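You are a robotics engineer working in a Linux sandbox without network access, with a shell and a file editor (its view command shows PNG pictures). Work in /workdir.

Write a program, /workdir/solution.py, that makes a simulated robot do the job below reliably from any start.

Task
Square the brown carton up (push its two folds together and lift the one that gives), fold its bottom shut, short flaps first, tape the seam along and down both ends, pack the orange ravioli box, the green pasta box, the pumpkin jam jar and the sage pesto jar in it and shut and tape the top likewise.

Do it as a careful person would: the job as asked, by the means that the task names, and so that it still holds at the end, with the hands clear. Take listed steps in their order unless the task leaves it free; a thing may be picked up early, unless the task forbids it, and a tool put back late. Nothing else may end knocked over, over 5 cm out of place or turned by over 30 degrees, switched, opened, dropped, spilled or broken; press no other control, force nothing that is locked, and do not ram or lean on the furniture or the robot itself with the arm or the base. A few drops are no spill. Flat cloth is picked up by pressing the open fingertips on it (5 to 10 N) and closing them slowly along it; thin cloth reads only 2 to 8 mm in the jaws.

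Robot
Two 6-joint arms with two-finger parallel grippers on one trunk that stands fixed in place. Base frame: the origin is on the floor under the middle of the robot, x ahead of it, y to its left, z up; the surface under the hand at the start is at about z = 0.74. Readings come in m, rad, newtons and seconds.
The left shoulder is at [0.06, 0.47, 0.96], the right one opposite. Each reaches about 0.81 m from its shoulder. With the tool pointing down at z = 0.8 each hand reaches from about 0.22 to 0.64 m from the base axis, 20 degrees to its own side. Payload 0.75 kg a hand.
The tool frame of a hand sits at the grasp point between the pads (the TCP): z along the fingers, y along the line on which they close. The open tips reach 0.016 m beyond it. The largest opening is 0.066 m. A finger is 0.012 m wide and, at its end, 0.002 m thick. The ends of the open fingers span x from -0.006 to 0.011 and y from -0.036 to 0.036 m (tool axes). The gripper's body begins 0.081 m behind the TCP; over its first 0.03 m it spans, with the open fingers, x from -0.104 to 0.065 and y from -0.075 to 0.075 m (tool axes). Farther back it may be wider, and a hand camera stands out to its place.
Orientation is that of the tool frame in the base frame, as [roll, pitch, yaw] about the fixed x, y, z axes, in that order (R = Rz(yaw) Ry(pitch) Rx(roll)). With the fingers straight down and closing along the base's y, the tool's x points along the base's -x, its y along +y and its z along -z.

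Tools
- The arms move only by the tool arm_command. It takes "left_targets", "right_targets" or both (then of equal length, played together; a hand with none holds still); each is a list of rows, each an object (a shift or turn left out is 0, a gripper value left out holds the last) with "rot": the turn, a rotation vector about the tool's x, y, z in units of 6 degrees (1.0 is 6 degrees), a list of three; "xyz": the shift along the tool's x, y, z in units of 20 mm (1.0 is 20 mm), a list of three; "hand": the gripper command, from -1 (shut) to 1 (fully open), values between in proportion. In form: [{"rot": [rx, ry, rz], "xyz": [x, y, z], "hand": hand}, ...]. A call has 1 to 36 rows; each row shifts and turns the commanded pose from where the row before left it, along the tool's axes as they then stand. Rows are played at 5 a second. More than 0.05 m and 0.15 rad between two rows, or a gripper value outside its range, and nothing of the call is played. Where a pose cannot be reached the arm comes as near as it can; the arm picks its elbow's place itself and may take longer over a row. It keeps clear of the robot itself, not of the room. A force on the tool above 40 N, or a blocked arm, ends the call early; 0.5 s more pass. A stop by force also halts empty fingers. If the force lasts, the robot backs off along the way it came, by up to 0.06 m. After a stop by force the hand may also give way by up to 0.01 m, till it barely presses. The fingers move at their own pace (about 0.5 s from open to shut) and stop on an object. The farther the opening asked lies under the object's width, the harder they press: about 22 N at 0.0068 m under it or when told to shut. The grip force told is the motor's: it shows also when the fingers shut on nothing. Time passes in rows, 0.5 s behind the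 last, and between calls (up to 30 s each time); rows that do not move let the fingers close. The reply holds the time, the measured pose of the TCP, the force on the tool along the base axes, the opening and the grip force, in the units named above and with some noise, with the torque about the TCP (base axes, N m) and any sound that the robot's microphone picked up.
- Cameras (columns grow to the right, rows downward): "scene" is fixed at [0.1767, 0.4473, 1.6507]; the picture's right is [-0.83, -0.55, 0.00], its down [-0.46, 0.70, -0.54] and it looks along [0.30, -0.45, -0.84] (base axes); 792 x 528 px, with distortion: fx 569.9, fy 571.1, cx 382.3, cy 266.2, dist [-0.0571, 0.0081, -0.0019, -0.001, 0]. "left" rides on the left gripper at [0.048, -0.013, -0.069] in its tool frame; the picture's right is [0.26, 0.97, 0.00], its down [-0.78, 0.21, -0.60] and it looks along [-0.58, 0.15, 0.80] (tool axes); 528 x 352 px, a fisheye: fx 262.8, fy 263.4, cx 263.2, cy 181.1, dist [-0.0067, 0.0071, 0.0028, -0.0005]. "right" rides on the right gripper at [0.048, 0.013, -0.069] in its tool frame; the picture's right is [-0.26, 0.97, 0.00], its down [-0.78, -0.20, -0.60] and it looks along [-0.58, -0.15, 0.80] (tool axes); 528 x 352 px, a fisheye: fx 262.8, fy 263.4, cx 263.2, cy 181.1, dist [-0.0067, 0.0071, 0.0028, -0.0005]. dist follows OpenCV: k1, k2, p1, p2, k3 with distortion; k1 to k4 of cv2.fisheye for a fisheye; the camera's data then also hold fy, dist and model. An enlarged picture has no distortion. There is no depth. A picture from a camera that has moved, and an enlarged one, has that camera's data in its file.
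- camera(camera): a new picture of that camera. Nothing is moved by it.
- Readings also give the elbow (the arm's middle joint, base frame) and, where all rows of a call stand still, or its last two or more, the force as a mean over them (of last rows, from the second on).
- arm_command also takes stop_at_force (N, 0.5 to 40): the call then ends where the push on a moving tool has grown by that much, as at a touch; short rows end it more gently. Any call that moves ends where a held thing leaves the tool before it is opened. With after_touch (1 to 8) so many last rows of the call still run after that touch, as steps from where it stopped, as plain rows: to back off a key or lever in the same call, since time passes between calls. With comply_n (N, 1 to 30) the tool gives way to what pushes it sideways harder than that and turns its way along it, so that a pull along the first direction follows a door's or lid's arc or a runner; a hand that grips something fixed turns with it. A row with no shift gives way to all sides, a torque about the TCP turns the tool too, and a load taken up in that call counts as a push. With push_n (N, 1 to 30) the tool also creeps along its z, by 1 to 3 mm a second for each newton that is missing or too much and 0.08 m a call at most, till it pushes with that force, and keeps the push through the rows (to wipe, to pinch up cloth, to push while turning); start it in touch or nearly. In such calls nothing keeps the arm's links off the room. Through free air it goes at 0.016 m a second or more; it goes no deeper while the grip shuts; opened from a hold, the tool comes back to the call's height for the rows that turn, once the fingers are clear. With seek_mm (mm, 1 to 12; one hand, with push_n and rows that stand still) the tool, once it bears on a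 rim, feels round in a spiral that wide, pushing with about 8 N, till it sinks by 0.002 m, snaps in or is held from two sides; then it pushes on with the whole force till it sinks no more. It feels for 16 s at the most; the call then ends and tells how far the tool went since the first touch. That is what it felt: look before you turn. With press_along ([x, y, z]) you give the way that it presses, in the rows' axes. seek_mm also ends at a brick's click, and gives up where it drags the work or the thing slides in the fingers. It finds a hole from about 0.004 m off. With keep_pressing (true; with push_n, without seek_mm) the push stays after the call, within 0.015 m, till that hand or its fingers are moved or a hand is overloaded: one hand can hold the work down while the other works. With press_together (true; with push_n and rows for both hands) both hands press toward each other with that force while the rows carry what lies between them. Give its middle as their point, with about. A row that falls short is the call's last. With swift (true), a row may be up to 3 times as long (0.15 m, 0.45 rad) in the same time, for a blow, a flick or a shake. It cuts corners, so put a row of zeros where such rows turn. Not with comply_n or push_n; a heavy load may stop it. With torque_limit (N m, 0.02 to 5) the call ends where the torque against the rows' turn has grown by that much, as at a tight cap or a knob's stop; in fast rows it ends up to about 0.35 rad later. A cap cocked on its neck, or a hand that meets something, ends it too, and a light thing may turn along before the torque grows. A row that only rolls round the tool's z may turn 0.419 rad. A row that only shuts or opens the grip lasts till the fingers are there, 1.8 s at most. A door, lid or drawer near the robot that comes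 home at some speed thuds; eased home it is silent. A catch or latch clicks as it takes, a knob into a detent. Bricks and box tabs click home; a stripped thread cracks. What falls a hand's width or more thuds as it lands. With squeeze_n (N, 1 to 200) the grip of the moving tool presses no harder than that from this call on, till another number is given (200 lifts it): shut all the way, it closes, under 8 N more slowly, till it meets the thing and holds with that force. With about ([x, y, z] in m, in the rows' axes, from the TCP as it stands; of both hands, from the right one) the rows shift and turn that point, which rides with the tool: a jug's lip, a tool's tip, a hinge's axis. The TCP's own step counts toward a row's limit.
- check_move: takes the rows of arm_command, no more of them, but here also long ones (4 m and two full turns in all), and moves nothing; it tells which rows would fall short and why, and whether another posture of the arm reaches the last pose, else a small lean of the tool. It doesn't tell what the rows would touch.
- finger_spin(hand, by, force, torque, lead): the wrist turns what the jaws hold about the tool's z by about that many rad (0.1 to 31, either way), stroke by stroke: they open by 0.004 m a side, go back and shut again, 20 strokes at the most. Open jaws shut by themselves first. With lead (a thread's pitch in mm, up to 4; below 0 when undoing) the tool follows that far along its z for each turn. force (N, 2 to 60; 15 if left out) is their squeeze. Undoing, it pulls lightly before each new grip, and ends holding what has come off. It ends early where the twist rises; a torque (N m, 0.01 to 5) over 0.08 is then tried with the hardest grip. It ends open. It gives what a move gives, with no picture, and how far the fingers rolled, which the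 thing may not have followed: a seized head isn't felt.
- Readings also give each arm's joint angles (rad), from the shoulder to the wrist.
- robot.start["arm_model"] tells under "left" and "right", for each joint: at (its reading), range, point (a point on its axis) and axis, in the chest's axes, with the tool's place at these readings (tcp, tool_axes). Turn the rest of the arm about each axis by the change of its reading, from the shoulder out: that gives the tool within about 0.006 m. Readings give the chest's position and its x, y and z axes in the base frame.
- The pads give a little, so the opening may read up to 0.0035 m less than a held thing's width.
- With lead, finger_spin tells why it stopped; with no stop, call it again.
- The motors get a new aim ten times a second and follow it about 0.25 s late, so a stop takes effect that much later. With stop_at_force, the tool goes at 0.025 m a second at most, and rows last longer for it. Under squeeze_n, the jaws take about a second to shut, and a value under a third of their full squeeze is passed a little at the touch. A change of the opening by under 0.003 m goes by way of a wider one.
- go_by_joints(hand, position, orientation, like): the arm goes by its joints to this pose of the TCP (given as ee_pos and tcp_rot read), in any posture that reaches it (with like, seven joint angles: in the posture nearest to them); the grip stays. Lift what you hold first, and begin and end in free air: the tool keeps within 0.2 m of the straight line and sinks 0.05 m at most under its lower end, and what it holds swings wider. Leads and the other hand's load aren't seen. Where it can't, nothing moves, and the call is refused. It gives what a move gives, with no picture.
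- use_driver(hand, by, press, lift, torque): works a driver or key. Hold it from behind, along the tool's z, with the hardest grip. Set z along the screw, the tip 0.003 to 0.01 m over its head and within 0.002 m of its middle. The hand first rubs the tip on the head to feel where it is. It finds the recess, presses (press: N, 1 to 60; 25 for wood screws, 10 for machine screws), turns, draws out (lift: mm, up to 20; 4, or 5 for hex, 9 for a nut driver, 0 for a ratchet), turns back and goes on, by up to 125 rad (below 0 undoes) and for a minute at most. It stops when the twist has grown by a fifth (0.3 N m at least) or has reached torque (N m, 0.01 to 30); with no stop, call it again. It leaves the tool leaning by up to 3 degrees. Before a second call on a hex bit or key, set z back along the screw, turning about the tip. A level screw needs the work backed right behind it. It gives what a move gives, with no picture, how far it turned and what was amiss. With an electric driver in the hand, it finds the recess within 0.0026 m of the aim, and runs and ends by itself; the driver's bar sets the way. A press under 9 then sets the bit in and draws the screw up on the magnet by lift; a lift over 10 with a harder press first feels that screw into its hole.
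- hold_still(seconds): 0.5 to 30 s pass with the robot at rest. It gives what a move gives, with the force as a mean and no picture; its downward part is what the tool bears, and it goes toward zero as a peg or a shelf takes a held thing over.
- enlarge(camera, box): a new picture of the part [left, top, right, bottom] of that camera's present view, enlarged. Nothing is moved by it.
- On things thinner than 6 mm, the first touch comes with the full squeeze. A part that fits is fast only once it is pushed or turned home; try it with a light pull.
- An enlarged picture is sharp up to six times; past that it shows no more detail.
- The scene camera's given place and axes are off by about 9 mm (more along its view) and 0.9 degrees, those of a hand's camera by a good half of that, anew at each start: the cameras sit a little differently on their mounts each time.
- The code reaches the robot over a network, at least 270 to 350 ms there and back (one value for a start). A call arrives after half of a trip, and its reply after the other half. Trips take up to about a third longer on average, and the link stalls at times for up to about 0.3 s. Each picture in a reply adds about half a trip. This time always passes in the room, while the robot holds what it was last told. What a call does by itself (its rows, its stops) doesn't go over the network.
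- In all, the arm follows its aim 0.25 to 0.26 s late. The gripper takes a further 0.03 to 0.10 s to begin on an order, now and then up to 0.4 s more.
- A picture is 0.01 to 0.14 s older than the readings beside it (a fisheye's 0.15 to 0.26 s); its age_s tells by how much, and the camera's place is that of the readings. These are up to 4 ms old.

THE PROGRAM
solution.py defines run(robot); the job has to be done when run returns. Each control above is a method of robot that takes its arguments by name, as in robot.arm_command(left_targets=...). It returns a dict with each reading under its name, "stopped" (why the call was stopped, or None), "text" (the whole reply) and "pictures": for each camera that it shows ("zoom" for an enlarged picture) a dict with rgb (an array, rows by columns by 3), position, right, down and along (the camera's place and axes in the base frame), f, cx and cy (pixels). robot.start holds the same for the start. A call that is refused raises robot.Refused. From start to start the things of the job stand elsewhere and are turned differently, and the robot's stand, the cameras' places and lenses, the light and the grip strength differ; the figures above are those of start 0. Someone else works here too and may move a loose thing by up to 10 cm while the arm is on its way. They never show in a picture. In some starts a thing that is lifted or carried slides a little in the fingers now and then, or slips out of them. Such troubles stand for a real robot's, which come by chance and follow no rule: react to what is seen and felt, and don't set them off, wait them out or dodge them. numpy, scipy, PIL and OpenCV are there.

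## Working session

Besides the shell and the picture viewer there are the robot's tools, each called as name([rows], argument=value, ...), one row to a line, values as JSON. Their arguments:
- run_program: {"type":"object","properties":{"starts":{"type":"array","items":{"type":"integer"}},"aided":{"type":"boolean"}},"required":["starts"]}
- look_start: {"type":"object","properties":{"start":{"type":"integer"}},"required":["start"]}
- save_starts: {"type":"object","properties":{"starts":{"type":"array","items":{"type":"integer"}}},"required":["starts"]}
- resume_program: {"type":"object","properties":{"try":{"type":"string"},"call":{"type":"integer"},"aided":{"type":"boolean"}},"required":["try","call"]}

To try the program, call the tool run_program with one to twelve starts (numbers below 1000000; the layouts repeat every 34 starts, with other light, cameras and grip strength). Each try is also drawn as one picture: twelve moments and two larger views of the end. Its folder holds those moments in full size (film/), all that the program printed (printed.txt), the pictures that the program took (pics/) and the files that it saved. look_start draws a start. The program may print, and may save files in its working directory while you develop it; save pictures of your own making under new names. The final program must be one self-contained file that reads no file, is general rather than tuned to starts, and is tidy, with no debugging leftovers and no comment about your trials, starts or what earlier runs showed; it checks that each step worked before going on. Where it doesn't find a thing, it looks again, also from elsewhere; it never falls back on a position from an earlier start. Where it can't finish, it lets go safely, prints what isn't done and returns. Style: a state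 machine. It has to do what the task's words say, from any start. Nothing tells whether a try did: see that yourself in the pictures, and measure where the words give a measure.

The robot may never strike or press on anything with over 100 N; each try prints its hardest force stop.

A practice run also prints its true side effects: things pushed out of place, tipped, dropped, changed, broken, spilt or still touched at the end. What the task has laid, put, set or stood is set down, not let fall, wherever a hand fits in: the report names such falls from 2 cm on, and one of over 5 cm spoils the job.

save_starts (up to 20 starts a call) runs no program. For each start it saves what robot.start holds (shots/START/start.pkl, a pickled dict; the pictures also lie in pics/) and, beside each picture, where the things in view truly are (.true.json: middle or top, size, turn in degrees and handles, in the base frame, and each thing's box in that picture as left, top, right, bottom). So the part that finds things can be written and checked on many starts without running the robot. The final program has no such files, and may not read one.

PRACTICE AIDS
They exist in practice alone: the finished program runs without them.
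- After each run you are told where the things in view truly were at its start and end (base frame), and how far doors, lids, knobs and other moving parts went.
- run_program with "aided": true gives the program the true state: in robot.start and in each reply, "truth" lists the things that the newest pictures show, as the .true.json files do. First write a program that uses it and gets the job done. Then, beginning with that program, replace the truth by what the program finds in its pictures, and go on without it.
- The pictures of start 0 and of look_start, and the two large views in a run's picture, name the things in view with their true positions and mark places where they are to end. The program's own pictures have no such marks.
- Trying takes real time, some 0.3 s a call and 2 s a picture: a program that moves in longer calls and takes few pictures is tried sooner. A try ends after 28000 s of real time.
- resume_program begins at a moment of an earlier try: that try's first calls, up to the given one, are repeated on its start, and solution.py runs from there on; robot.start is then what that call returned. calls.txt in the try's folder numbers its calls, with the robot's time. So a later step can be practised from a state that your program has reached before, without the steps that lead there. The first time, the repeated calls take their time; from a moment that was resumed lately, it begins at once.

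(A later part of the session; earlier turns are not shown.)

```bash
cd /workdir && cat src/b_look.py src/c_moves.py dev/truth_eyes.py mk
```

```text
# ---------------------------------------------------------------------------------------- eyes

def viewing(arm, target, distance):
    """The hand's camera on a target, which then shows in the part of the picture that the fingers leave free."""
    side = unit(level(arm.shoulder - target))

    def aim(lean):
        axes = leaning(side, lean)
        camera = target - distance * axes @ [-0.33, 0.08 * arm.side, 0.94]
        return Aim(camera + axes @ (arm.work - [0.048, -0.013 * arm.side, -0.069]), axes, opening=OPEN)
    return aim(max(range(-10, 41, 2), key=lambda lean: min(arm.room([aim(lean)]), 0.3) - 0.001 * abs(lean - 15)))


# ------------------------------------------------------------------------------- hands on the carton

CLEAR = 1.03                                # fingertips this high pass over everything on the table
SQUEEZE = 13
GRIP_DEPTH = 0.019                          # from the top of a good down to the fingertips
HALF = LENGTH / 2 + CARD                    # from the carton's middle to the outside of an end wall
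GUN_GRIP = np.array([-0.05, -0.0167, 0])    # on the handle, in the gun's axes
HELD_GUN = turn(Z, 180) @ turn(Y, 47) @ np.diag([-1.0, 1, -1])      # the hanging gun's axes, in the tool's axes
HELD_ROLLER = np.array([0.137, 0.038, 0.14])
ROLLED_OVER = np.array([0, 0, 1.3, 0, 1.4, 2.8])


def lifted(pair, height):
    return [aim and aim.moved(Z * height) for aim in pair]


def raised(pair, z=CLEAR):
    return [aim and aim.moved(Z * max(0, z - aim.point[2])) for aim in pair]


def samples(path, count=12):
    return [path(s) for s in np.linspace(0, 1, count + 1)]


def resting(arm):
    return Aim([0.27, 0.42 * arm.side, 1.05], leaning(-X, 0), opening=OPEN)


def corner_at(diagonal):
    """The angle to which the carton's corners have opened when its two folds are a diagonal apart."""
    return np.degrees(np.arccos((diagonal ** 2 - LENGTH ** 2 - WIDTH ** 2) / (2 * LENGTH * WIDTH)))


def on_flat(flat, up, force=0.0):
    """A fingertip of each hand on the flat carton."""
    return [Aim(at_height(flat.point(0, along), TABLE + 0.011 + up), leaning(np.sign(along) * flat.v, lean), -Z * force, 0.0)
            for along, lean in ((0.155, 25), (-0.09, 5))]


def on_folds(fold, v, angle, tilt, force):
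    """Both hands in the grooves of the folds of a carton opened to an angle, its left fold lifted by a tilt."""
    slope = angle - tilt
    crease = fold - v * LENGTH
    left = crease + LENGTH * (v * cos(tilt) + Z * sin(tilt))
    right = at_height(crease - v * (WIDTH * cos(slope) + 0.011), TABLE + WIDTH * sin(slope) - 0.005)
    push = unit(left - right) * force
    return (Aim(left, leaning(v, np.clip(max(slope - 33, tilt - 10), 22, 52)), -0.6 * push, 0.04),
            Aim(right, leaning(-v, max(15, tilt - 30)), push, 0.04))


def on_corner(held, side, corner, gap=0.0):
    """The shut left fingertips on the left wall, across from the middle of the long wall that is held (1: the far one)."""
    point = held.point(-side * 0.12 * sin(corner), side * 0.12 * cos(corner) + HALF + gap, 0.025)
    return Aim(point, leaning(held.v, 36), opening=0.0), None


def on_ends(box, gap=0.0, force=0.0):
    """The open fingertips of both hands against the end walls."""
    normal = turn(Z, box.corner - 90) @ box.v
    return [Aim(box.point(0, side * LENGTH / 2, 0.02) + side * normal * (CARD + 0.004 + gap), leaning(side * normal, 31),
                -side * box.v * force, OPEN) for side in (1, -1)]


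def on_pivots(place, roll, gap=0.0, force=0.0):
    """The shut fingertips edge on against the end walls, rolled about the level line through a place."""
    pair = []
    for side, first, last in ((1, 22, 31), (-1, 26, 36)):
        slope = mix(first, last, roll / 180) * cos(roll) - side * 8 * sin(roll)
        axes = turn(place.v, -roll) @ leaning(side * place.v, 90 - slope) @ turn(Z, -90)
        pair.append(Aim(place.point(0, side * (HALF + 0.001 + gap)), axes, -side * place.v * force, 0.0))
    return pair


def by_flap(place, tilt, slant, opening=None):
    """The right jaws across the edge of a long flap, which is level at a tilt of 0 and upright at 90."""
    axes = place.axes @ turn(Y, tilt) @ tool_axes([cos(slant), sin(slant), 0], -Y)
    return None, Aim(place.middle, axes, opening=opening)


def on_flap(hinge, inward, angle, radius, off):
    """A point off the outer face of a flap that is folded inward from upright by an angle."""
    return hinge + radius * (Z * cos(angle) + inward * sin(angle)) + off * (Z * sin(angle) - inward * cos(angle))


def on_short_flaps(box, angle, off):
    """The shut fingers on both short flaps, turned so that they pass between the long ones."""
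    pair = []
    for side in (1, -1):
        axes = leaning(side * box.v, mix(32, 17, ramp(angle, 80, 145))) @ turn(Z, -90 * side)
        hinge = box.point(0, side * LENGTH / 2, HEIGHT / 2 - CARD)
        pair.append(Aim(on_flap(hinge, -side * box.v, angle, 0.044, off), axes, opening=0.0))
    return pair


def on_far_flap(box, angle, off):
    """The nearer fingertip of the open left hand on the far flap."""
    hinge = box.point(WIDTH / 2 + 0.034, 0.06 + 0.015 * ramp(angle, 60, 90), HEIGHT / 2)
    point = on_flap(hinge, -box.u, angle, mix(0.06, 0.05, ramp(angle, 30, 90)), off)
    return Aim(point, leaning(box.v, 36 + 6 * ramp(angle, 60, 90)), opening=OPEN), None


def on_near_flap(box, angle, off):
    """Both right fingertips on the near flap."""
    point = on_flap(box.point(-WIDTH / 2, -0.008, HEIGHT / 2), box.u, angle, mix(0.06, 0.05, ramp(angle, 30, 90)), off)
    return None, Aim(point, leaning(-box.u, mix(12, 24, ramp(angle, 0, 60))), opening=OPEN)


def outside(hand, box, angle):
    """A hand well outside its long flap, which stands at an angle."""
    return [aim and aim.moved(side * 0.04 * ramp(-angle, 5, 55) * box.u)
            for aim, side in zip(hand(box, angle - 15, 0.018), (1, -1))]


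def between_short_flaps(box, up, opening):
    """The right fingers in the gap between the short flaps' ends, clear of both long flaps."""
    return Aim(box.point(-0.024, 0, HEIGHT / 2 + up), leaning(-box.u, 10), opening=opening)


def in_long_flaps(box, angle, off):
    """The shut fingers inside the long flaps, bent outward by an angle: the left at the near one."""
    near, far = (on_flap(box.point(side * WIDTH / 2, along, HEIGHT / 2), side * box.u, angle, 0.054, off)
                 for side, along in ((-1, 0.035), (1, 0.005)))
    return Aim(near, leaning(box.v, 46), opening=0.0), Aim(far, leaning(-box.v, 25), opening=0.0)


def astride_seam(box, angle, off):
    """The left fingertips across the left end of the seam, the farther one on the far flap."""
    opening = mix(OPEN, 0.052, ramp(angle, 50, 90))
    point = on_flap(box.point(WIDTH / 2 - opening / 2, 0.08, HEIGHT / 2), -box.u, angle, 0.048, off)
    return Aim(point, leaning(box.v, 42), opening=opening), None


def beside_seam(box, off):
    """The shut left fingers on the far flap, leant out of the tape gun's way."""
    point = box.point(0.052, 0.02, HEIGHT / 2 + CARD + off)
    return Aim(point, leaning(turn(Z, 50) @ box.u, 50), opening=0.0), None


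def with_gun(box, along, up, rake, sag=0.0):
    """The tape gun's roller over the seam, up from the carton's top; the handle is raked forward by an angle.

    The gun can swivel in the jaws to one side, so it is leant to the other, where its handle lies on the camera.
    The hand is turned further by the angle by which the gun sags in the jaws.
    """
    nose = -Z * cos(rake) - box.v * sin(rake)
    lean = np.interp(along, [-HALF, -0.1, 0.1, HALF], [0, 2, 6, 10])
    axes = np.column_stack([nose, np.cross(-box.u, nose), -box.u]) @ turn(Y, lean) @ HELD_GUN.T
    turned = turn(box.u, sag) @ axes
    return Aim(box.point(0, along, HEIGHT / 2 + CARD + up) + (turned - axes) @ HELD_ROLLER, turned)


def on_gun(arm, gun):
    """The jaws from above across the tape gun's handle, rolled over so that the camera is on the side of its nose."""
    aim = Aim(gun.point(*GUN_GRIP) - Z * (TIP[2] + 0.001), leaning(gun.u, 0), opening=0.05)
    beyond = max(0, arm.solve(aim, ROLLED_OVER)[5] - 3.0)
    return Aim(aim.point, turn(Z, np.degrees(beyond)) @ aim.axes, opening=0.05)


def hand_corners(aim):
    """The outermost points of the fingers, the gripper's rail, its motor and its camera."""
    corners = [[x, y, -0.091] for x in (-0.022, 0.022) for y in (-0.075, 0.075)]
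    corners += [[x, y, -0.1] for x in (-0.112, 0.065) for y in (-0.021, 0.021)]
    corners += [[0, side * y, z] for side in (-1, 1) for y, z in ((0.036, 0), (0.05, -0.05))]
    return aim.point + np.array(corners) @ aim.axes.T


def on_good(good, side, lean, sideways=0.0):
    """The open jaws across a good, the wrist leant toward a side that is square to the closing line."""
    axes = leaning(side, lean) @ turn(X, sideways)
    point = at_height(good.middle, good.middle[2] + good.size[2] / 2 - GRIP_DEPTH - 0.004 * sin(lean) - 0.02 * sin(abs(sideways)))
    return Aim(point + level(axes[:, 2]) * 0.008, axes, opening=OPEN)


def in_carton(box, good, across, along, lean, tilt):
    """The right hand with a good just over the carton's floor, the wrist tilted away from the nearer end wall."""
    axes = turn(box.u, np.copysign(tilt, along)) @ leaning(-box.u, lean)
    height = good.size @ [abs(sin(lean)) / 2, sin(tilt) / 2, cos(tilt)] - GRIP_DEPTH * cos(tilt)
    return Aim(at_height(box.point(across, along), TABLE + 2 * CARD + height + 0.001), axes)


class Eyes:
    def __init__(self, rig): self.rig=rig
    def snap(self,c='scene'): self.rig.call('camera',camera=c)
    def look(self,*targets,distance=0.42,scene=True):
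        rig=self.rig; rig.rise(CLEAR,[a for a,t in zip(rig.arms,targets) if t is not None])
        rig.enter([None if t is None else viewing(a,np.array(t),distance) for a,t in zip(rig.arms,targets)])
        T={}
        for c in [a.name for a,t in zip(rig.arms,targets) if t is not None]+['scene']*scene: self.snap(c); T.update(TRUTH)
        TRUTH.update(T)
    def glance(self):
        self.snap('left'); self.snap('right')
    def board_and_gun(self):
        self.look([0.43,0.2,0.76],[0.42,-0.52,0.77],distance=0.45,scene=False)
        t=SEEN['gift board']; g=SEEN['red tape gun']; return Place(at_height(t['centre'],TABLE),t['yaw']),Place(g['centre'],g['yaw'])
    def table_edge(self,flat): return min(0.31,flat.middle[0]-0.15)
    def carton(self,guess,arms=None):
        flat=guess.corner<40; t=at_height(guess.middle,TABLE) if flat else guess.middle+0.02*Z
        self.look(*[t if a in (arms or self.rig.arms) else None for a in self.rig.arms],distance=0.52 if flat else 0.42); b=true_box()
        if b is None: raise Trouble('carton unseen')
        if abs(b.middle[2]-(guess.stance if guess.stance!=LYING else TABLE+0.004+0.075*sin(corner())))>0.015: raise Trouble('carton height')
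        c=Carton(b,guess.stance,corner(),guess.flaps)
        for n,x in TRUTH.items():
            if 'flap' in n and guess.stance!=LYING and x['pivot'][2]>guess.stance:
                l=c.local(np.array(x['pivot'])); c.flaps[(0 if l[0]<0 else 1) if 'front' in n or 'back' in n else (2 if l[1]>0 else 3)]=x['now']
        print('   carton',mm(b.middle),round(b.yaw),'off',mm(c.middle-guess.middle)[:2],round(b.yaw-guess.yaw),round(c.corner),c.flaps.round().astype(int))
        return c
    def goods(self,names,board):
        self.look(board.point(0,-0.04,0.03),None,distance=0.42,scene=False); self.rig.enter((resting(self.rig.left),None))
        return {n:Good(n,SEEN[n]['centre'],SEEN[n]['yaw']) for n in names}
    def good(self,g,arm):
        self.snap(arm.name); n=Good(g.name,SEEN[g.name]['centre'],SEEN[g.name]['yaw'])
        if norm(n.middle-g.middle)>0.005: print('MOVED',mm(n.middle-g.middle))
        return n
    def gun(self,guess):
        self.look(None,guess.middle,distance=0.36,scene=False); t=SEEN['red tape gun']; print('   gun',mm(t['centre']-guess.middle),round(t['yaw']-guess.yaw),t['tilt']); return Place(t['centre'],t['yaw'])
    def roller(self,box,expected):
        self.snap('left'); self.snap('scene'); a=self.rig.right
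        if 'red tape gun' not in TRUTH: print('gun unseen'); return expected
        b=true_box() or box
        return box.point(*b.local(a.tcp+a.axes@true_hold(a).roller))


def corner():
    for T in(TRUTH,SEEN):
        for k in('left','right'):
            if f'brown carton {k} wall' in T: return T[f'brown carton {k} wall']['now']
    return 85
#!/usr/bin/env python3
# mk [-r RUN STATE[:k]] [-s STOP] [-j JUMP] [-w watch,states] [-t] extra files...
import sys,glob,pickle,py_compile,os,base64
os.chdir('/workdir'); a=sys.argv[1:]; head=''; eyes='src/b_eyes.py'
while a and a[0].startswith('-'):
    o=a.pop(0)
    if o=='-r':
        run=sorted(glob.glob(f'runs/{a.pop(0)}*'))[-1]; name,_,k=a.pop(0).partition(':')
        n,st,m=[s for s in pickle.load(open(run+'/log.pkl','rb'))['snap'] if s[1]==name][int(k or 0)]
        head+=f'RESUME={base64.b64encode(m)!r}\n'; print('resume',run,'call',n); open('tmp/resume','w').write(f'{run} {n}')
    if o=='-s': head+=f'STOP={a.pop(0)!r}\n'
    if o=='-j': head+=f'JUMP={a.pop(0)!r}\n'
    if o=='-w': head+=f'WATCH={a.pop(0).split(",")!r}\n'
    if o=='-t': eyes='dev/truth_eyes.py'
open('solution.py','w').write(''.join(open(f).read() for f in['src/a_base.py','src/b_look.py',eyes,'src/c_moves.py','src/d_job.py','dev/aid.py']+a)+head)
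py_compile.compile('solution.py',doraise=True)
```

```bash
cd /workdir && sed -n 1,340p src/d_job.py
```

```text
# ----------------------------------------------------------------------------------------- the job

ROLLER = 0.012
PINCH = HEIGHT / 2 + FLAP - 0.022           # from the carton's middle to where a flap is pinched
PIVOT = 0.026                               # from the middle of an end wall toward the top, where it balances
WALL = HALF + ROLLER                        # from the carton's middle to the roller on an end wall
BERTHS = {"orange ravioli box": (0.003, 0.066, -4, 22), "green pasta box": (0.003, -0.066, -4, 22),
          "pumpkin jam jar": (0.034, 0, 6, 0), "sage pesto jar": (-0.028, 0, -14, 0)}     # across, along, lean, tilt


class Job:
    """The state machine. Each state is a method that returns the name of the next one."""

    def __init__(self, robot):
        self.rig = Rig(robot)
        self.left, self.right = self.rig.arms
        self.eyes = Eyes(self.rig)
        self.state = "survey"
        self.box = None
        self.tries = {}
        self.packed = []

    def step(self):
        self.state = getattr(self, self.state)()

    def park(self):
        self.rig.rise(CLEAR)
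        self.rig.enter([resting(arm) for arm in self.rig.arms])

    def find_carton(self):
        self.box = self.eyes.carton(self.box)
        return self.box

    def retry(self, what, limit):
        self.tries[what] = self.tries.get(what, 0) + 1
        if self.tries[what] > limit:
            raise Trouble(f"no success with: {what}")

    # Squaring the carton up

    def survey(self):
        self.box = Carton(Place([0.4, -0.2, 0], 0), LYING, 2)
        self.find_carton()
        self.board, self.gun = self.eyes.board_and_gun()
        self.edge = self.eyes.table_edge(self.box)
        self.spot = choose_spot(self.board, self.edge)
        return "draw_near"

    def draw_near(self):
        """Slide the flat carton to where both hands reach its folds with ease."""
        rig, flat = self.rig, self.box
        goal = choose_flat_place(rig, flat, self.board, self.edge)
        self.note("goal", goal.middle - flat.middle, goal.yaw - flat.yaw)
        if not flat.near(goal, 0.005, 1):
            above = on_flat(flat, 0.02)
            rig.enter(raised(above, 0.92), above, on_flat(goal, 0))
            rig.reach(above, pace=0.025)
            rig.bear(on_flat(flat, 0), 9)
            ups = [arm.point[2] - aim.point[2] for arm, aim in zip(rig.arms, on_flat(flat, 0))]
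            rig.insist(lambda s: [aim.moved(Z * up, -6 * Z) for aim, up in zip(on_flat(flat.toward(goal, s), 0), ups)],
                       2, 0.01, learn=0)
            rig.go(on_flat(goal, 0.03), learn=1.0)
            self.box = goal
            self.find_carton()
        return "square_up"

    def square_up(self):
        """The left hand is the stop; the right one pushes its fold toward it, and both bend the corners far over."""
        rig, box = self.rig, self.box
        self.retry("squaring up", 4)
        fold = at_height(box.point(0, (LENGTH + WIDTH * cos(box.corner)) / 2), TABLE)
        left, right = on_folds(fold, box.v, box.corner, 0, 0)
        beside = Aim(fold + 0.013 * box.v + 0.014 * Z, left.axes, opening=0.04), right.moved(-0.014 * box.v)
        beside = raised(beside, TABLE + 0.014)
        rig.enter(raised(beside, 0.92), beside)
        rig.reach(lifted(beside, 0.025), pace=0.025)
        self.eyes.glance()
        rig.reach(beside)
        if box.corner < 12:
            fold, angle = self.crack(beside)
        else:
            rig.bear((beside[0].moved(-0.012 * Z), None), 8.5)
            fold, angle = self.left.point, box.corner
        if angle is None or not self.crease(fold, angle):
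            rig.go([arm.aim.moved(0.03 * arm.side * box.v + 0.01 * Z) for arm in rig.arms], pace=SLOW)
        self.find_carton()
        return "stand_up" if self.box.corner > 60 else "square_up" if self.box.corner > 12 else "draw_near"

    def crack(self, beside):
        """Push the flat carton's folds together and lift the right one; the left fold, and the angle it gave by."""
        rig, v = self.rig, self.box.v
        if not rig.bear(lifted(beside, -0.012), 8.5):
            return None, None
        left, right = (Aim(arm.point, aim.axes) for arm, aim in zip(rig.arms, beside))
        floor = right.point[2]
        rig.go((left.moved(NONE, -5 * Z), right.moved(0.006 * Z)), pace=SLOW)
        rig.reach((None, right.moved(0.0038 * Z)), within=0.002)
        right = right.moved(v * ((left.point - right.point) @ v - 0.378) + 0.0038 * Z)
        for _ in range(3):
            rig.go((None, right.moved(-0.008 * v)), pace=SLOW, learn=0.7)
            rig.go((None, right.moved(NONE, 5 * v)), pace=SLOW, learn=0.7)
            self.note("planted", self.right.point[2] - floor, (self.left.point - self.right.point) @ v)
            if abs(self.right.point[2] - floor - 0.004) < 0.002:
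                break
        rig.go((left.moved(NONE, -9 * v - 6 * Z), right.moved(NONE, 14 * v)), pace=SLOW)
        push = np.clip(14 + 0.9 * (21 + self.right.force @ v), 10, 26)
        rig.go((None, right.moved(NONE, push * v)), pace=SLOW)
        self.note("span", push, self.left.point - left.point, self.right.point - right.point, self.left.force, self.right.force)
        span = (self.left.point - self.right.point) @ v
        right = right.moved(v * ((self.right.point - right.point) @ v))

        def lifting(height, more, leans=(0, 0)):
            point = right.point + Z * height + v * (span - np.sqrt(span ** 2 - height ** 2))
            return (Aim(left.point, turn(self.box.u, leans[0]) @ left.axes, -(9 + 0.6 * more) * v - 6 * Z),
                    Aim(point, turn(self.box.u, leans[1]) @ right.axes, (push + more) * unit(left.point - point)))
        for more in (0, 5, 9):
            rocking = [lifting(0.025, more, leans) for leans in ((0, 0), (5, -7), (5, 7), (-3, -7), (-3, 7)) if more]
            if not rig.go(*rocking, *[lifting(height, more) for height in (0.03, 0.06, 0.095)], pace=0.004):
                break
            given = span - norm(self.left.point - self.right.point)
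            self.note("given", given, self.right.point[2] - floor, self.left.force, self.right.force)
            if given > 0.009 and self.left.point[2] < left.point[2] + 0.006:
                if given < 0.022:
                    rig.go((None, lifting(0.1, more + 8)[1]), pace=0.004)
                    given = span - norm(self.left.point - self.right.point)
                    self.note("given", given)
                return at_height(self.left.point, left.point[2] + 0.001), corner_at(LENGTH + WIDTH - given)
        rig.go(*[(left, lifting(*step)[1]) for step in ((0.05, -8), (0.005, -10), (0.005, -push - 10))], pace=SLOW)
        return None, None

    def crease(self, fold, angle):
        """Bend the corners far past square and keep them there, so that they spring back to about square."""
        rig, v = self.rig, self.box.v

        def opening(s):
            now = mix(angle, 138, s)
            return on_folds(fold, v, now, 62 * ramp(now, 50, 138), 3)
        if not (rig.go(opening(0), pace=SLOW) and rig.follow(lambda s: opening(0.55 * s), 0.012)
                and rig.insist(lambda s: opening(0.55 + 0.45 * s), 2, 0.012, learn=0.5)):
            return False
        self.note("deep", norm(self.left.point - self.right.point))
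        rig.wait(100)
        rig.insist(lambda s: on_folds(fold, v, mix(138, 96, s), mix(62, 12, s), 2 * (1 - s)), 3, 0.01, learn=0.5)
        self.note("eased", self.left.force, self.right.force)
        rig.go((self.left.aim.moved(0.018 * v - 0.004 * Z), None), pace=0.004)
        rig.go((self.left.aim.moved(0.02 * v + 0.03 * Z), self.right.aim.moved(-0.03 * v)), pace=SLOW)
        rig.go((self.left.aim.moved(0.02 * v + 0.04 * Z), self.right.aim.moved(-0.02 * v + 0.04 * Z)), learn=1.0)
        self.box = Carton(Place(fold - v * (HALF + 0.02), self.box.yaw), LYING, 78)
        return True

    def stand_up(self):
        """Lift the carton by its upper bottom flap, and stand it on its top flaps."""
        rig = self.rig
        box, goal = self.box, Place(at_height(self.spot.middle - 0.015 * Y + 0.01 * X, ON_FLAPS), 15)
        top = WIDTH * sin(box.corner) + CARD
        grasp = Place(at_height(box.point(-PINCH, -WIDTH / 2 * cos(box.corner)), TABLE + top), box.yaw)
        end = Place(goal.point(WIDTH / 2, 0, PINCH), goal.yaw)

        def swung(s, slant):
            tilt = mix(15, 95, s)
            height = max(top + 0.018, 0.231 * sin(min(tilt - 6, 58)) + top * cos(min(tilt - 6, 58)) + 0.006 * s)
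            place = Place(at_height(mix(grasp.middle, end.middle, s), TABLE + height), mix(box.yaw, end.yaw, ramp(s, 0.5, 1)))
            return by_flap(place, tilt, slant)
        slant = max(range(0, 31, 6), key=lambda slant: self.right.room([swung(s, slant)[1] for s in np.linspace(0, 1, 9)]))
        before = by_flap(Place(grasp.point(-0.045, 0, 0.012), box.yaw), 15, slant, OPEN)
        rig.enter(lifted(before, 0.1), before, *samples(lambda s: swung(s, slant)))
        rig.reach(before, pace=0.025)
        rig.reach(by_flap(Place(grasp.point(up=0.004), box.yaw), 15, slant, OPEN))
        self.note("astride", slant)
        rig.go(by_flap(Place(grasp.point(0.003, 0, 0.018), box.yaw), 15, slant, 0.0), pace=0.003)
        rig.grip(self.right, 0.0, 3)
        rig.follow(lambda s: swung(0.5 * s, slant), learn=0.7)
        rig.follow(lambda s: swung(0.5 + 0.5 * s, slant), learn=0.7)
        self.note("swung", self.right.opening)
        rig.go(lifted(by_flap(end, 93, slant), 0.012), pace=0.01, learn=0.7)
        rig.go(lifted(by_flap(end, 90, slant), -0.003), pace=SLOW)
        self.note("down")
        rig.grip(self.right, 0.04)
        self.box = Carton(goal, ON_FLAPS, box.corner)
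        return "line_up"

    def line_up(self):
        """Bring the carton to the work spot, with its corners square."""
        box = self.find_carton()
        tries = self.tries.get("lining up", 0)
        if not box.near(self.spot, 0.016 + 0.004 * tries, 4 + tries):
            (self.shift if box.stance == ON_FLAPS else self.slide)(box.at(self.spot))
        elif abs(box.corner - 91) > 3.5 + tries / 2 and box.stance == ON_FLAPS:
            self.true_up(1 if box.corner < 90 else -1)
        else:
            self.tries["lining up"] = 0
            return "fold_short_flap"
        self.retry("lining up", 8)
        return "line_up"

    def shift(self, goal):
        """Lift the open carton by its near flap, and set it down at a goal."""
        rig = self.rig
        grasp, end = (by_flap(Place(box.long_wall(-1).point(up=PINCH), box.yaw), 90, 0) for box in (self.box, goal))
        rig.enter((None, grasp[1].moved(0.07 * Z).opened(OPEN)), end)
        rig.reach(lifted(grasp, 0.04), grasp)
        rig.grip(self.right, 0.0, 3)
        rig.go(lifted(grasp, 0.018), lifted(end, 0.018), pace=0.01, learn=1.0)
        rig.go(lifted(end, -0.003), pace=SLOW)
        rig.grip(self.right, 0.04)
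        self.box = goal

    def true_up(self, side):
        """Hold one long flap and push the other long wall along, a little past square, for the corners spring back."""
        rig, box = self.rig, self.box
        held = box.long_wall(side)
        grasp = by_flap(Place(held.point(0, -0.04, PINCH), held.yaw), 90, 0, OPEN)[1]
        beside = on_corner(held, side, box.corner, 0.03)[0]
        rig.enter((beside.moved(0.14 * Z + 0.02 * held.v), grasp.moved(0.07 * Z)), (beside, grasp))
        rig.reach((beside, grasp.moved(0.04 * Z)), (beside, grasp), pace=0.025)
        rig.grip(self.right, 0.0, 3)
        rig.insist(lambda s: on_corner(held, side, mix(box.corner - 10 * side, 93 + 7 * side, s)), 2, SLOW)
        self.note("pushed")
        rig.go(on_corner(held, side, 90 - 10 * side, 0.02), pace=SLOW)
        rig.grip(self.right, 0.04)
        self.box = Carton(Place(held.point(-side * WIDTH / 2), held.yaw), ON_FLAPS, 91, box.flaps)

    # Shutting one end

    def fold_short_flap(self):
        """One hand folds a short flap far over, the right one first; the other keeps the light carton from sliding."""
        rig, box = self.rig, self.box
        standing = [k for k in (1, 0) if box.flaps[2 + k] < 66]
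        if not standing:
            return "fold_far_flap"
        self.retry("short flaps", 8)

        def hands(angle, off, gap, force=0.0):
            pair = on_ends(box, gap, force)
            pair[standing[0]] = on_short_flaps(box, angle, off)[standing[0]]
            return pair

        def folding(s):
            angle = 138 * ramp(s, 0.1, 1)
            return hands(angle, mix(0.028, 0.004, ramp(s, 0, 0.2)), 0, 3 * min(ramp(s, 0.1, 0.2), ramp(angle, 90, 40)))
        wide = hands(0, 0.028, 0.028)
        rig.enter(raised(wide), wide, *samples(folding, 36))
        rig.reach(wide, pace=0.025)
        rig.go(folding(0), pace=SLOW, learn=0.7)
        if not rig.insist(folding, 5, 0.009):
            raise Trouble("a short flap jams")
        self.note("bent")
        rig.wait(8)
        rig.follow(lambda s: hands(mix(138, 92, s), 0.004 + 0.02 * s * s, 0.02 * ramp(s, 0.5, 1)), 0.012, learn=1.0)
        box.flaps[2 + standing[0]] = 80
        self.find_carton()
        return "fold_short_flap"

    def fold(self, pair, angle):
        """Shut a long flap that stands at an angle, with the hands at pair(angle, distance from the flap)."""
        def path(s):
            now = mix(angle - 15, 90, s)
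            return pair(now, mix(0.018, 0.004, ramp(now, angle, max(35, angle + 10))))
        if not (self.rig.go(path(0), pace=0.009) and self.rig.insist(path, 6, 0.009)):
            raise Trouble("a long flap jams")

    def fold_far_flap(self):
        """The short flaps spring up and would jam the far one, so the right hand holds them down meanwhile."""
        rig, box = self.rig, self.box
        self.retry("long flaps", 6)
        far, tuck = box.flaps[1], box.flaps[:2].max() < 28
        start = outside(on_far_flap, box, far)[0], between_short_flaps(box, 0.035, 0.03) if tuck else None
        rig.enter(raised(start), start, (on_far_flap(box, 90, 0)[0], start[1]))
        rig.reach(start, pace=0.025)
        if tuck:
            rig.go((None, between_short_flaps(box, -0.006, 0.03)), pace=SLOW, learn=1.0)
            for up, opening, learn in ((-0.023, 0.053, 0.8), (-0.024, 0.056, 0.8), (-0.024, OPEN, 0.5)):
                rig.go((None, between_short_flaps(box, up, opening)), pace=0.004, learn=learn)
            self.note("held", self.right.opening, self.right.force, self.right.point - self.right.aim.point)
        self.fold(lambda angle, off: on_far_flap(box, angle, off), far)
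        rig.bear(on_far_flap(box, 90, 0.004), 15)
        self.note("far", self.left.point - on_far_flap(box, 90, 0.004)[0].point)
        if tuck:
            rig.grip(self.right, 0.03)
        box.flaps[1:] = 90
        self.box = self.eyes.carton(box, [self.right])
        if self.box.flaps[1] < 78:
            raise Trouble("the far flap is not shut")
        return "fold_near_flap"

    def fold_near_flap(self):
        """The left hand still bears on the far flap, which keeps the short ones down and the carton in place."""
        rig, box = self.rig, self.box
        start = outside(on_near_flap, box, box.flaps[0])
        rig.enter(raised(start), start, on_near_flap(box, 90, 0))
        rig.reach(start, pace=0.025)
        self.fold(lambda angle, off: on_near_flap(box, angle, off), box.flaps[0])
        rig.bear(on_near_flap(box, 90, 0.004), 13)
        self.note("near", self.right.point - on_near_flap(box, 90, 0.004)[1].point)
        return "hold_flaps"

    def hold_flaps(self):
        """The left hand takes over both long flaps, so that the right one is free for the tape gun."""
        rig, box = self.rig, self.box
        rig.follow(lambda s: on_far_flap(box, mix(90, 35, s), 0.004 + 0.02 * s * s), 0.012, learn=1.0)
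        above = astride_seam(box, 25, 0.015)
        rig.reach(lifted(on_far_flap(box, 35, 0.024), 0.04), lifted(above, 0.02), above)
        self.note("above")
        rig.insist(lambda s: astride_seam(box, mix(25, 90, s), mix(0.015, 0.007, ramp(s, 0, 0.3))), 3, SLOW)
        rig.bear(astride_seam(box, 90, 0.007), 20)
        rig.go((None, self.right.aim.moved(0.04 * Z)), pace=0.01, learn=1.0)
        box.flaps[:] = 90
        self.box = self.eyes.carton(box, [self.right])
        if self.box.flaps[:2].min() < 78:
            raise Trouble("the long flaps are not shut")
        return "fetch_gun"

    def fetch_gun(self):
        rig, right = self.rig, self.right
        gun = self.eyes.gun(self.gun)
        grip = on_gun(right, gun)
        rig.swing((None, right.solve(grip.moved(0.16 * Z), ROLLED_OVER)), (None, grip.opening))
        rig.reach((None, grip.moved(0.07 * Z)), pace=0.025)
        self.eyes.snap("right")
        rig.reach((None, grip))
        rig.grip(right, 0.0, 6, squeeze_n=12)
        rig.go((None, grip.moved(0.11 * Z + 0.025 * gun.u).opened(None)), pace=0.012)
        rig.go((None, grip.moved(0.26 * Z + 0.025 * gun.u).opened(0.0)), learn=1.0)
        rig.grip(right, 0.0, 3, squeeze_n=200)
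        self.eyes.snap("right")
        self.note("gun up", right.opening)
        return "tape_start"

    def at_seam(self, along, up, rake):
        """The right hand's aim for a station of the roller. The gun sags in the jaws as it is raked forward."""
        return with_gun(self.box, along, up, rake).moved(self.lead + Z * 0.013 * ramp(rake, 18, 55))

    def sight(self, along, up, rake):
        """Show the roller to the left hand's camera, and lead the right hand by what the roller is off."""
        self.rig.reach((None, self.at_seam(along, up, rake)))
        miss = self.right.point - self.eyes.roller(self.box, self.right.point - self.lead)
        self.lead = miss - self.box.v * (self.box.v @ miss)
        self.note("lead", self.lead @ self.box.axes)
```

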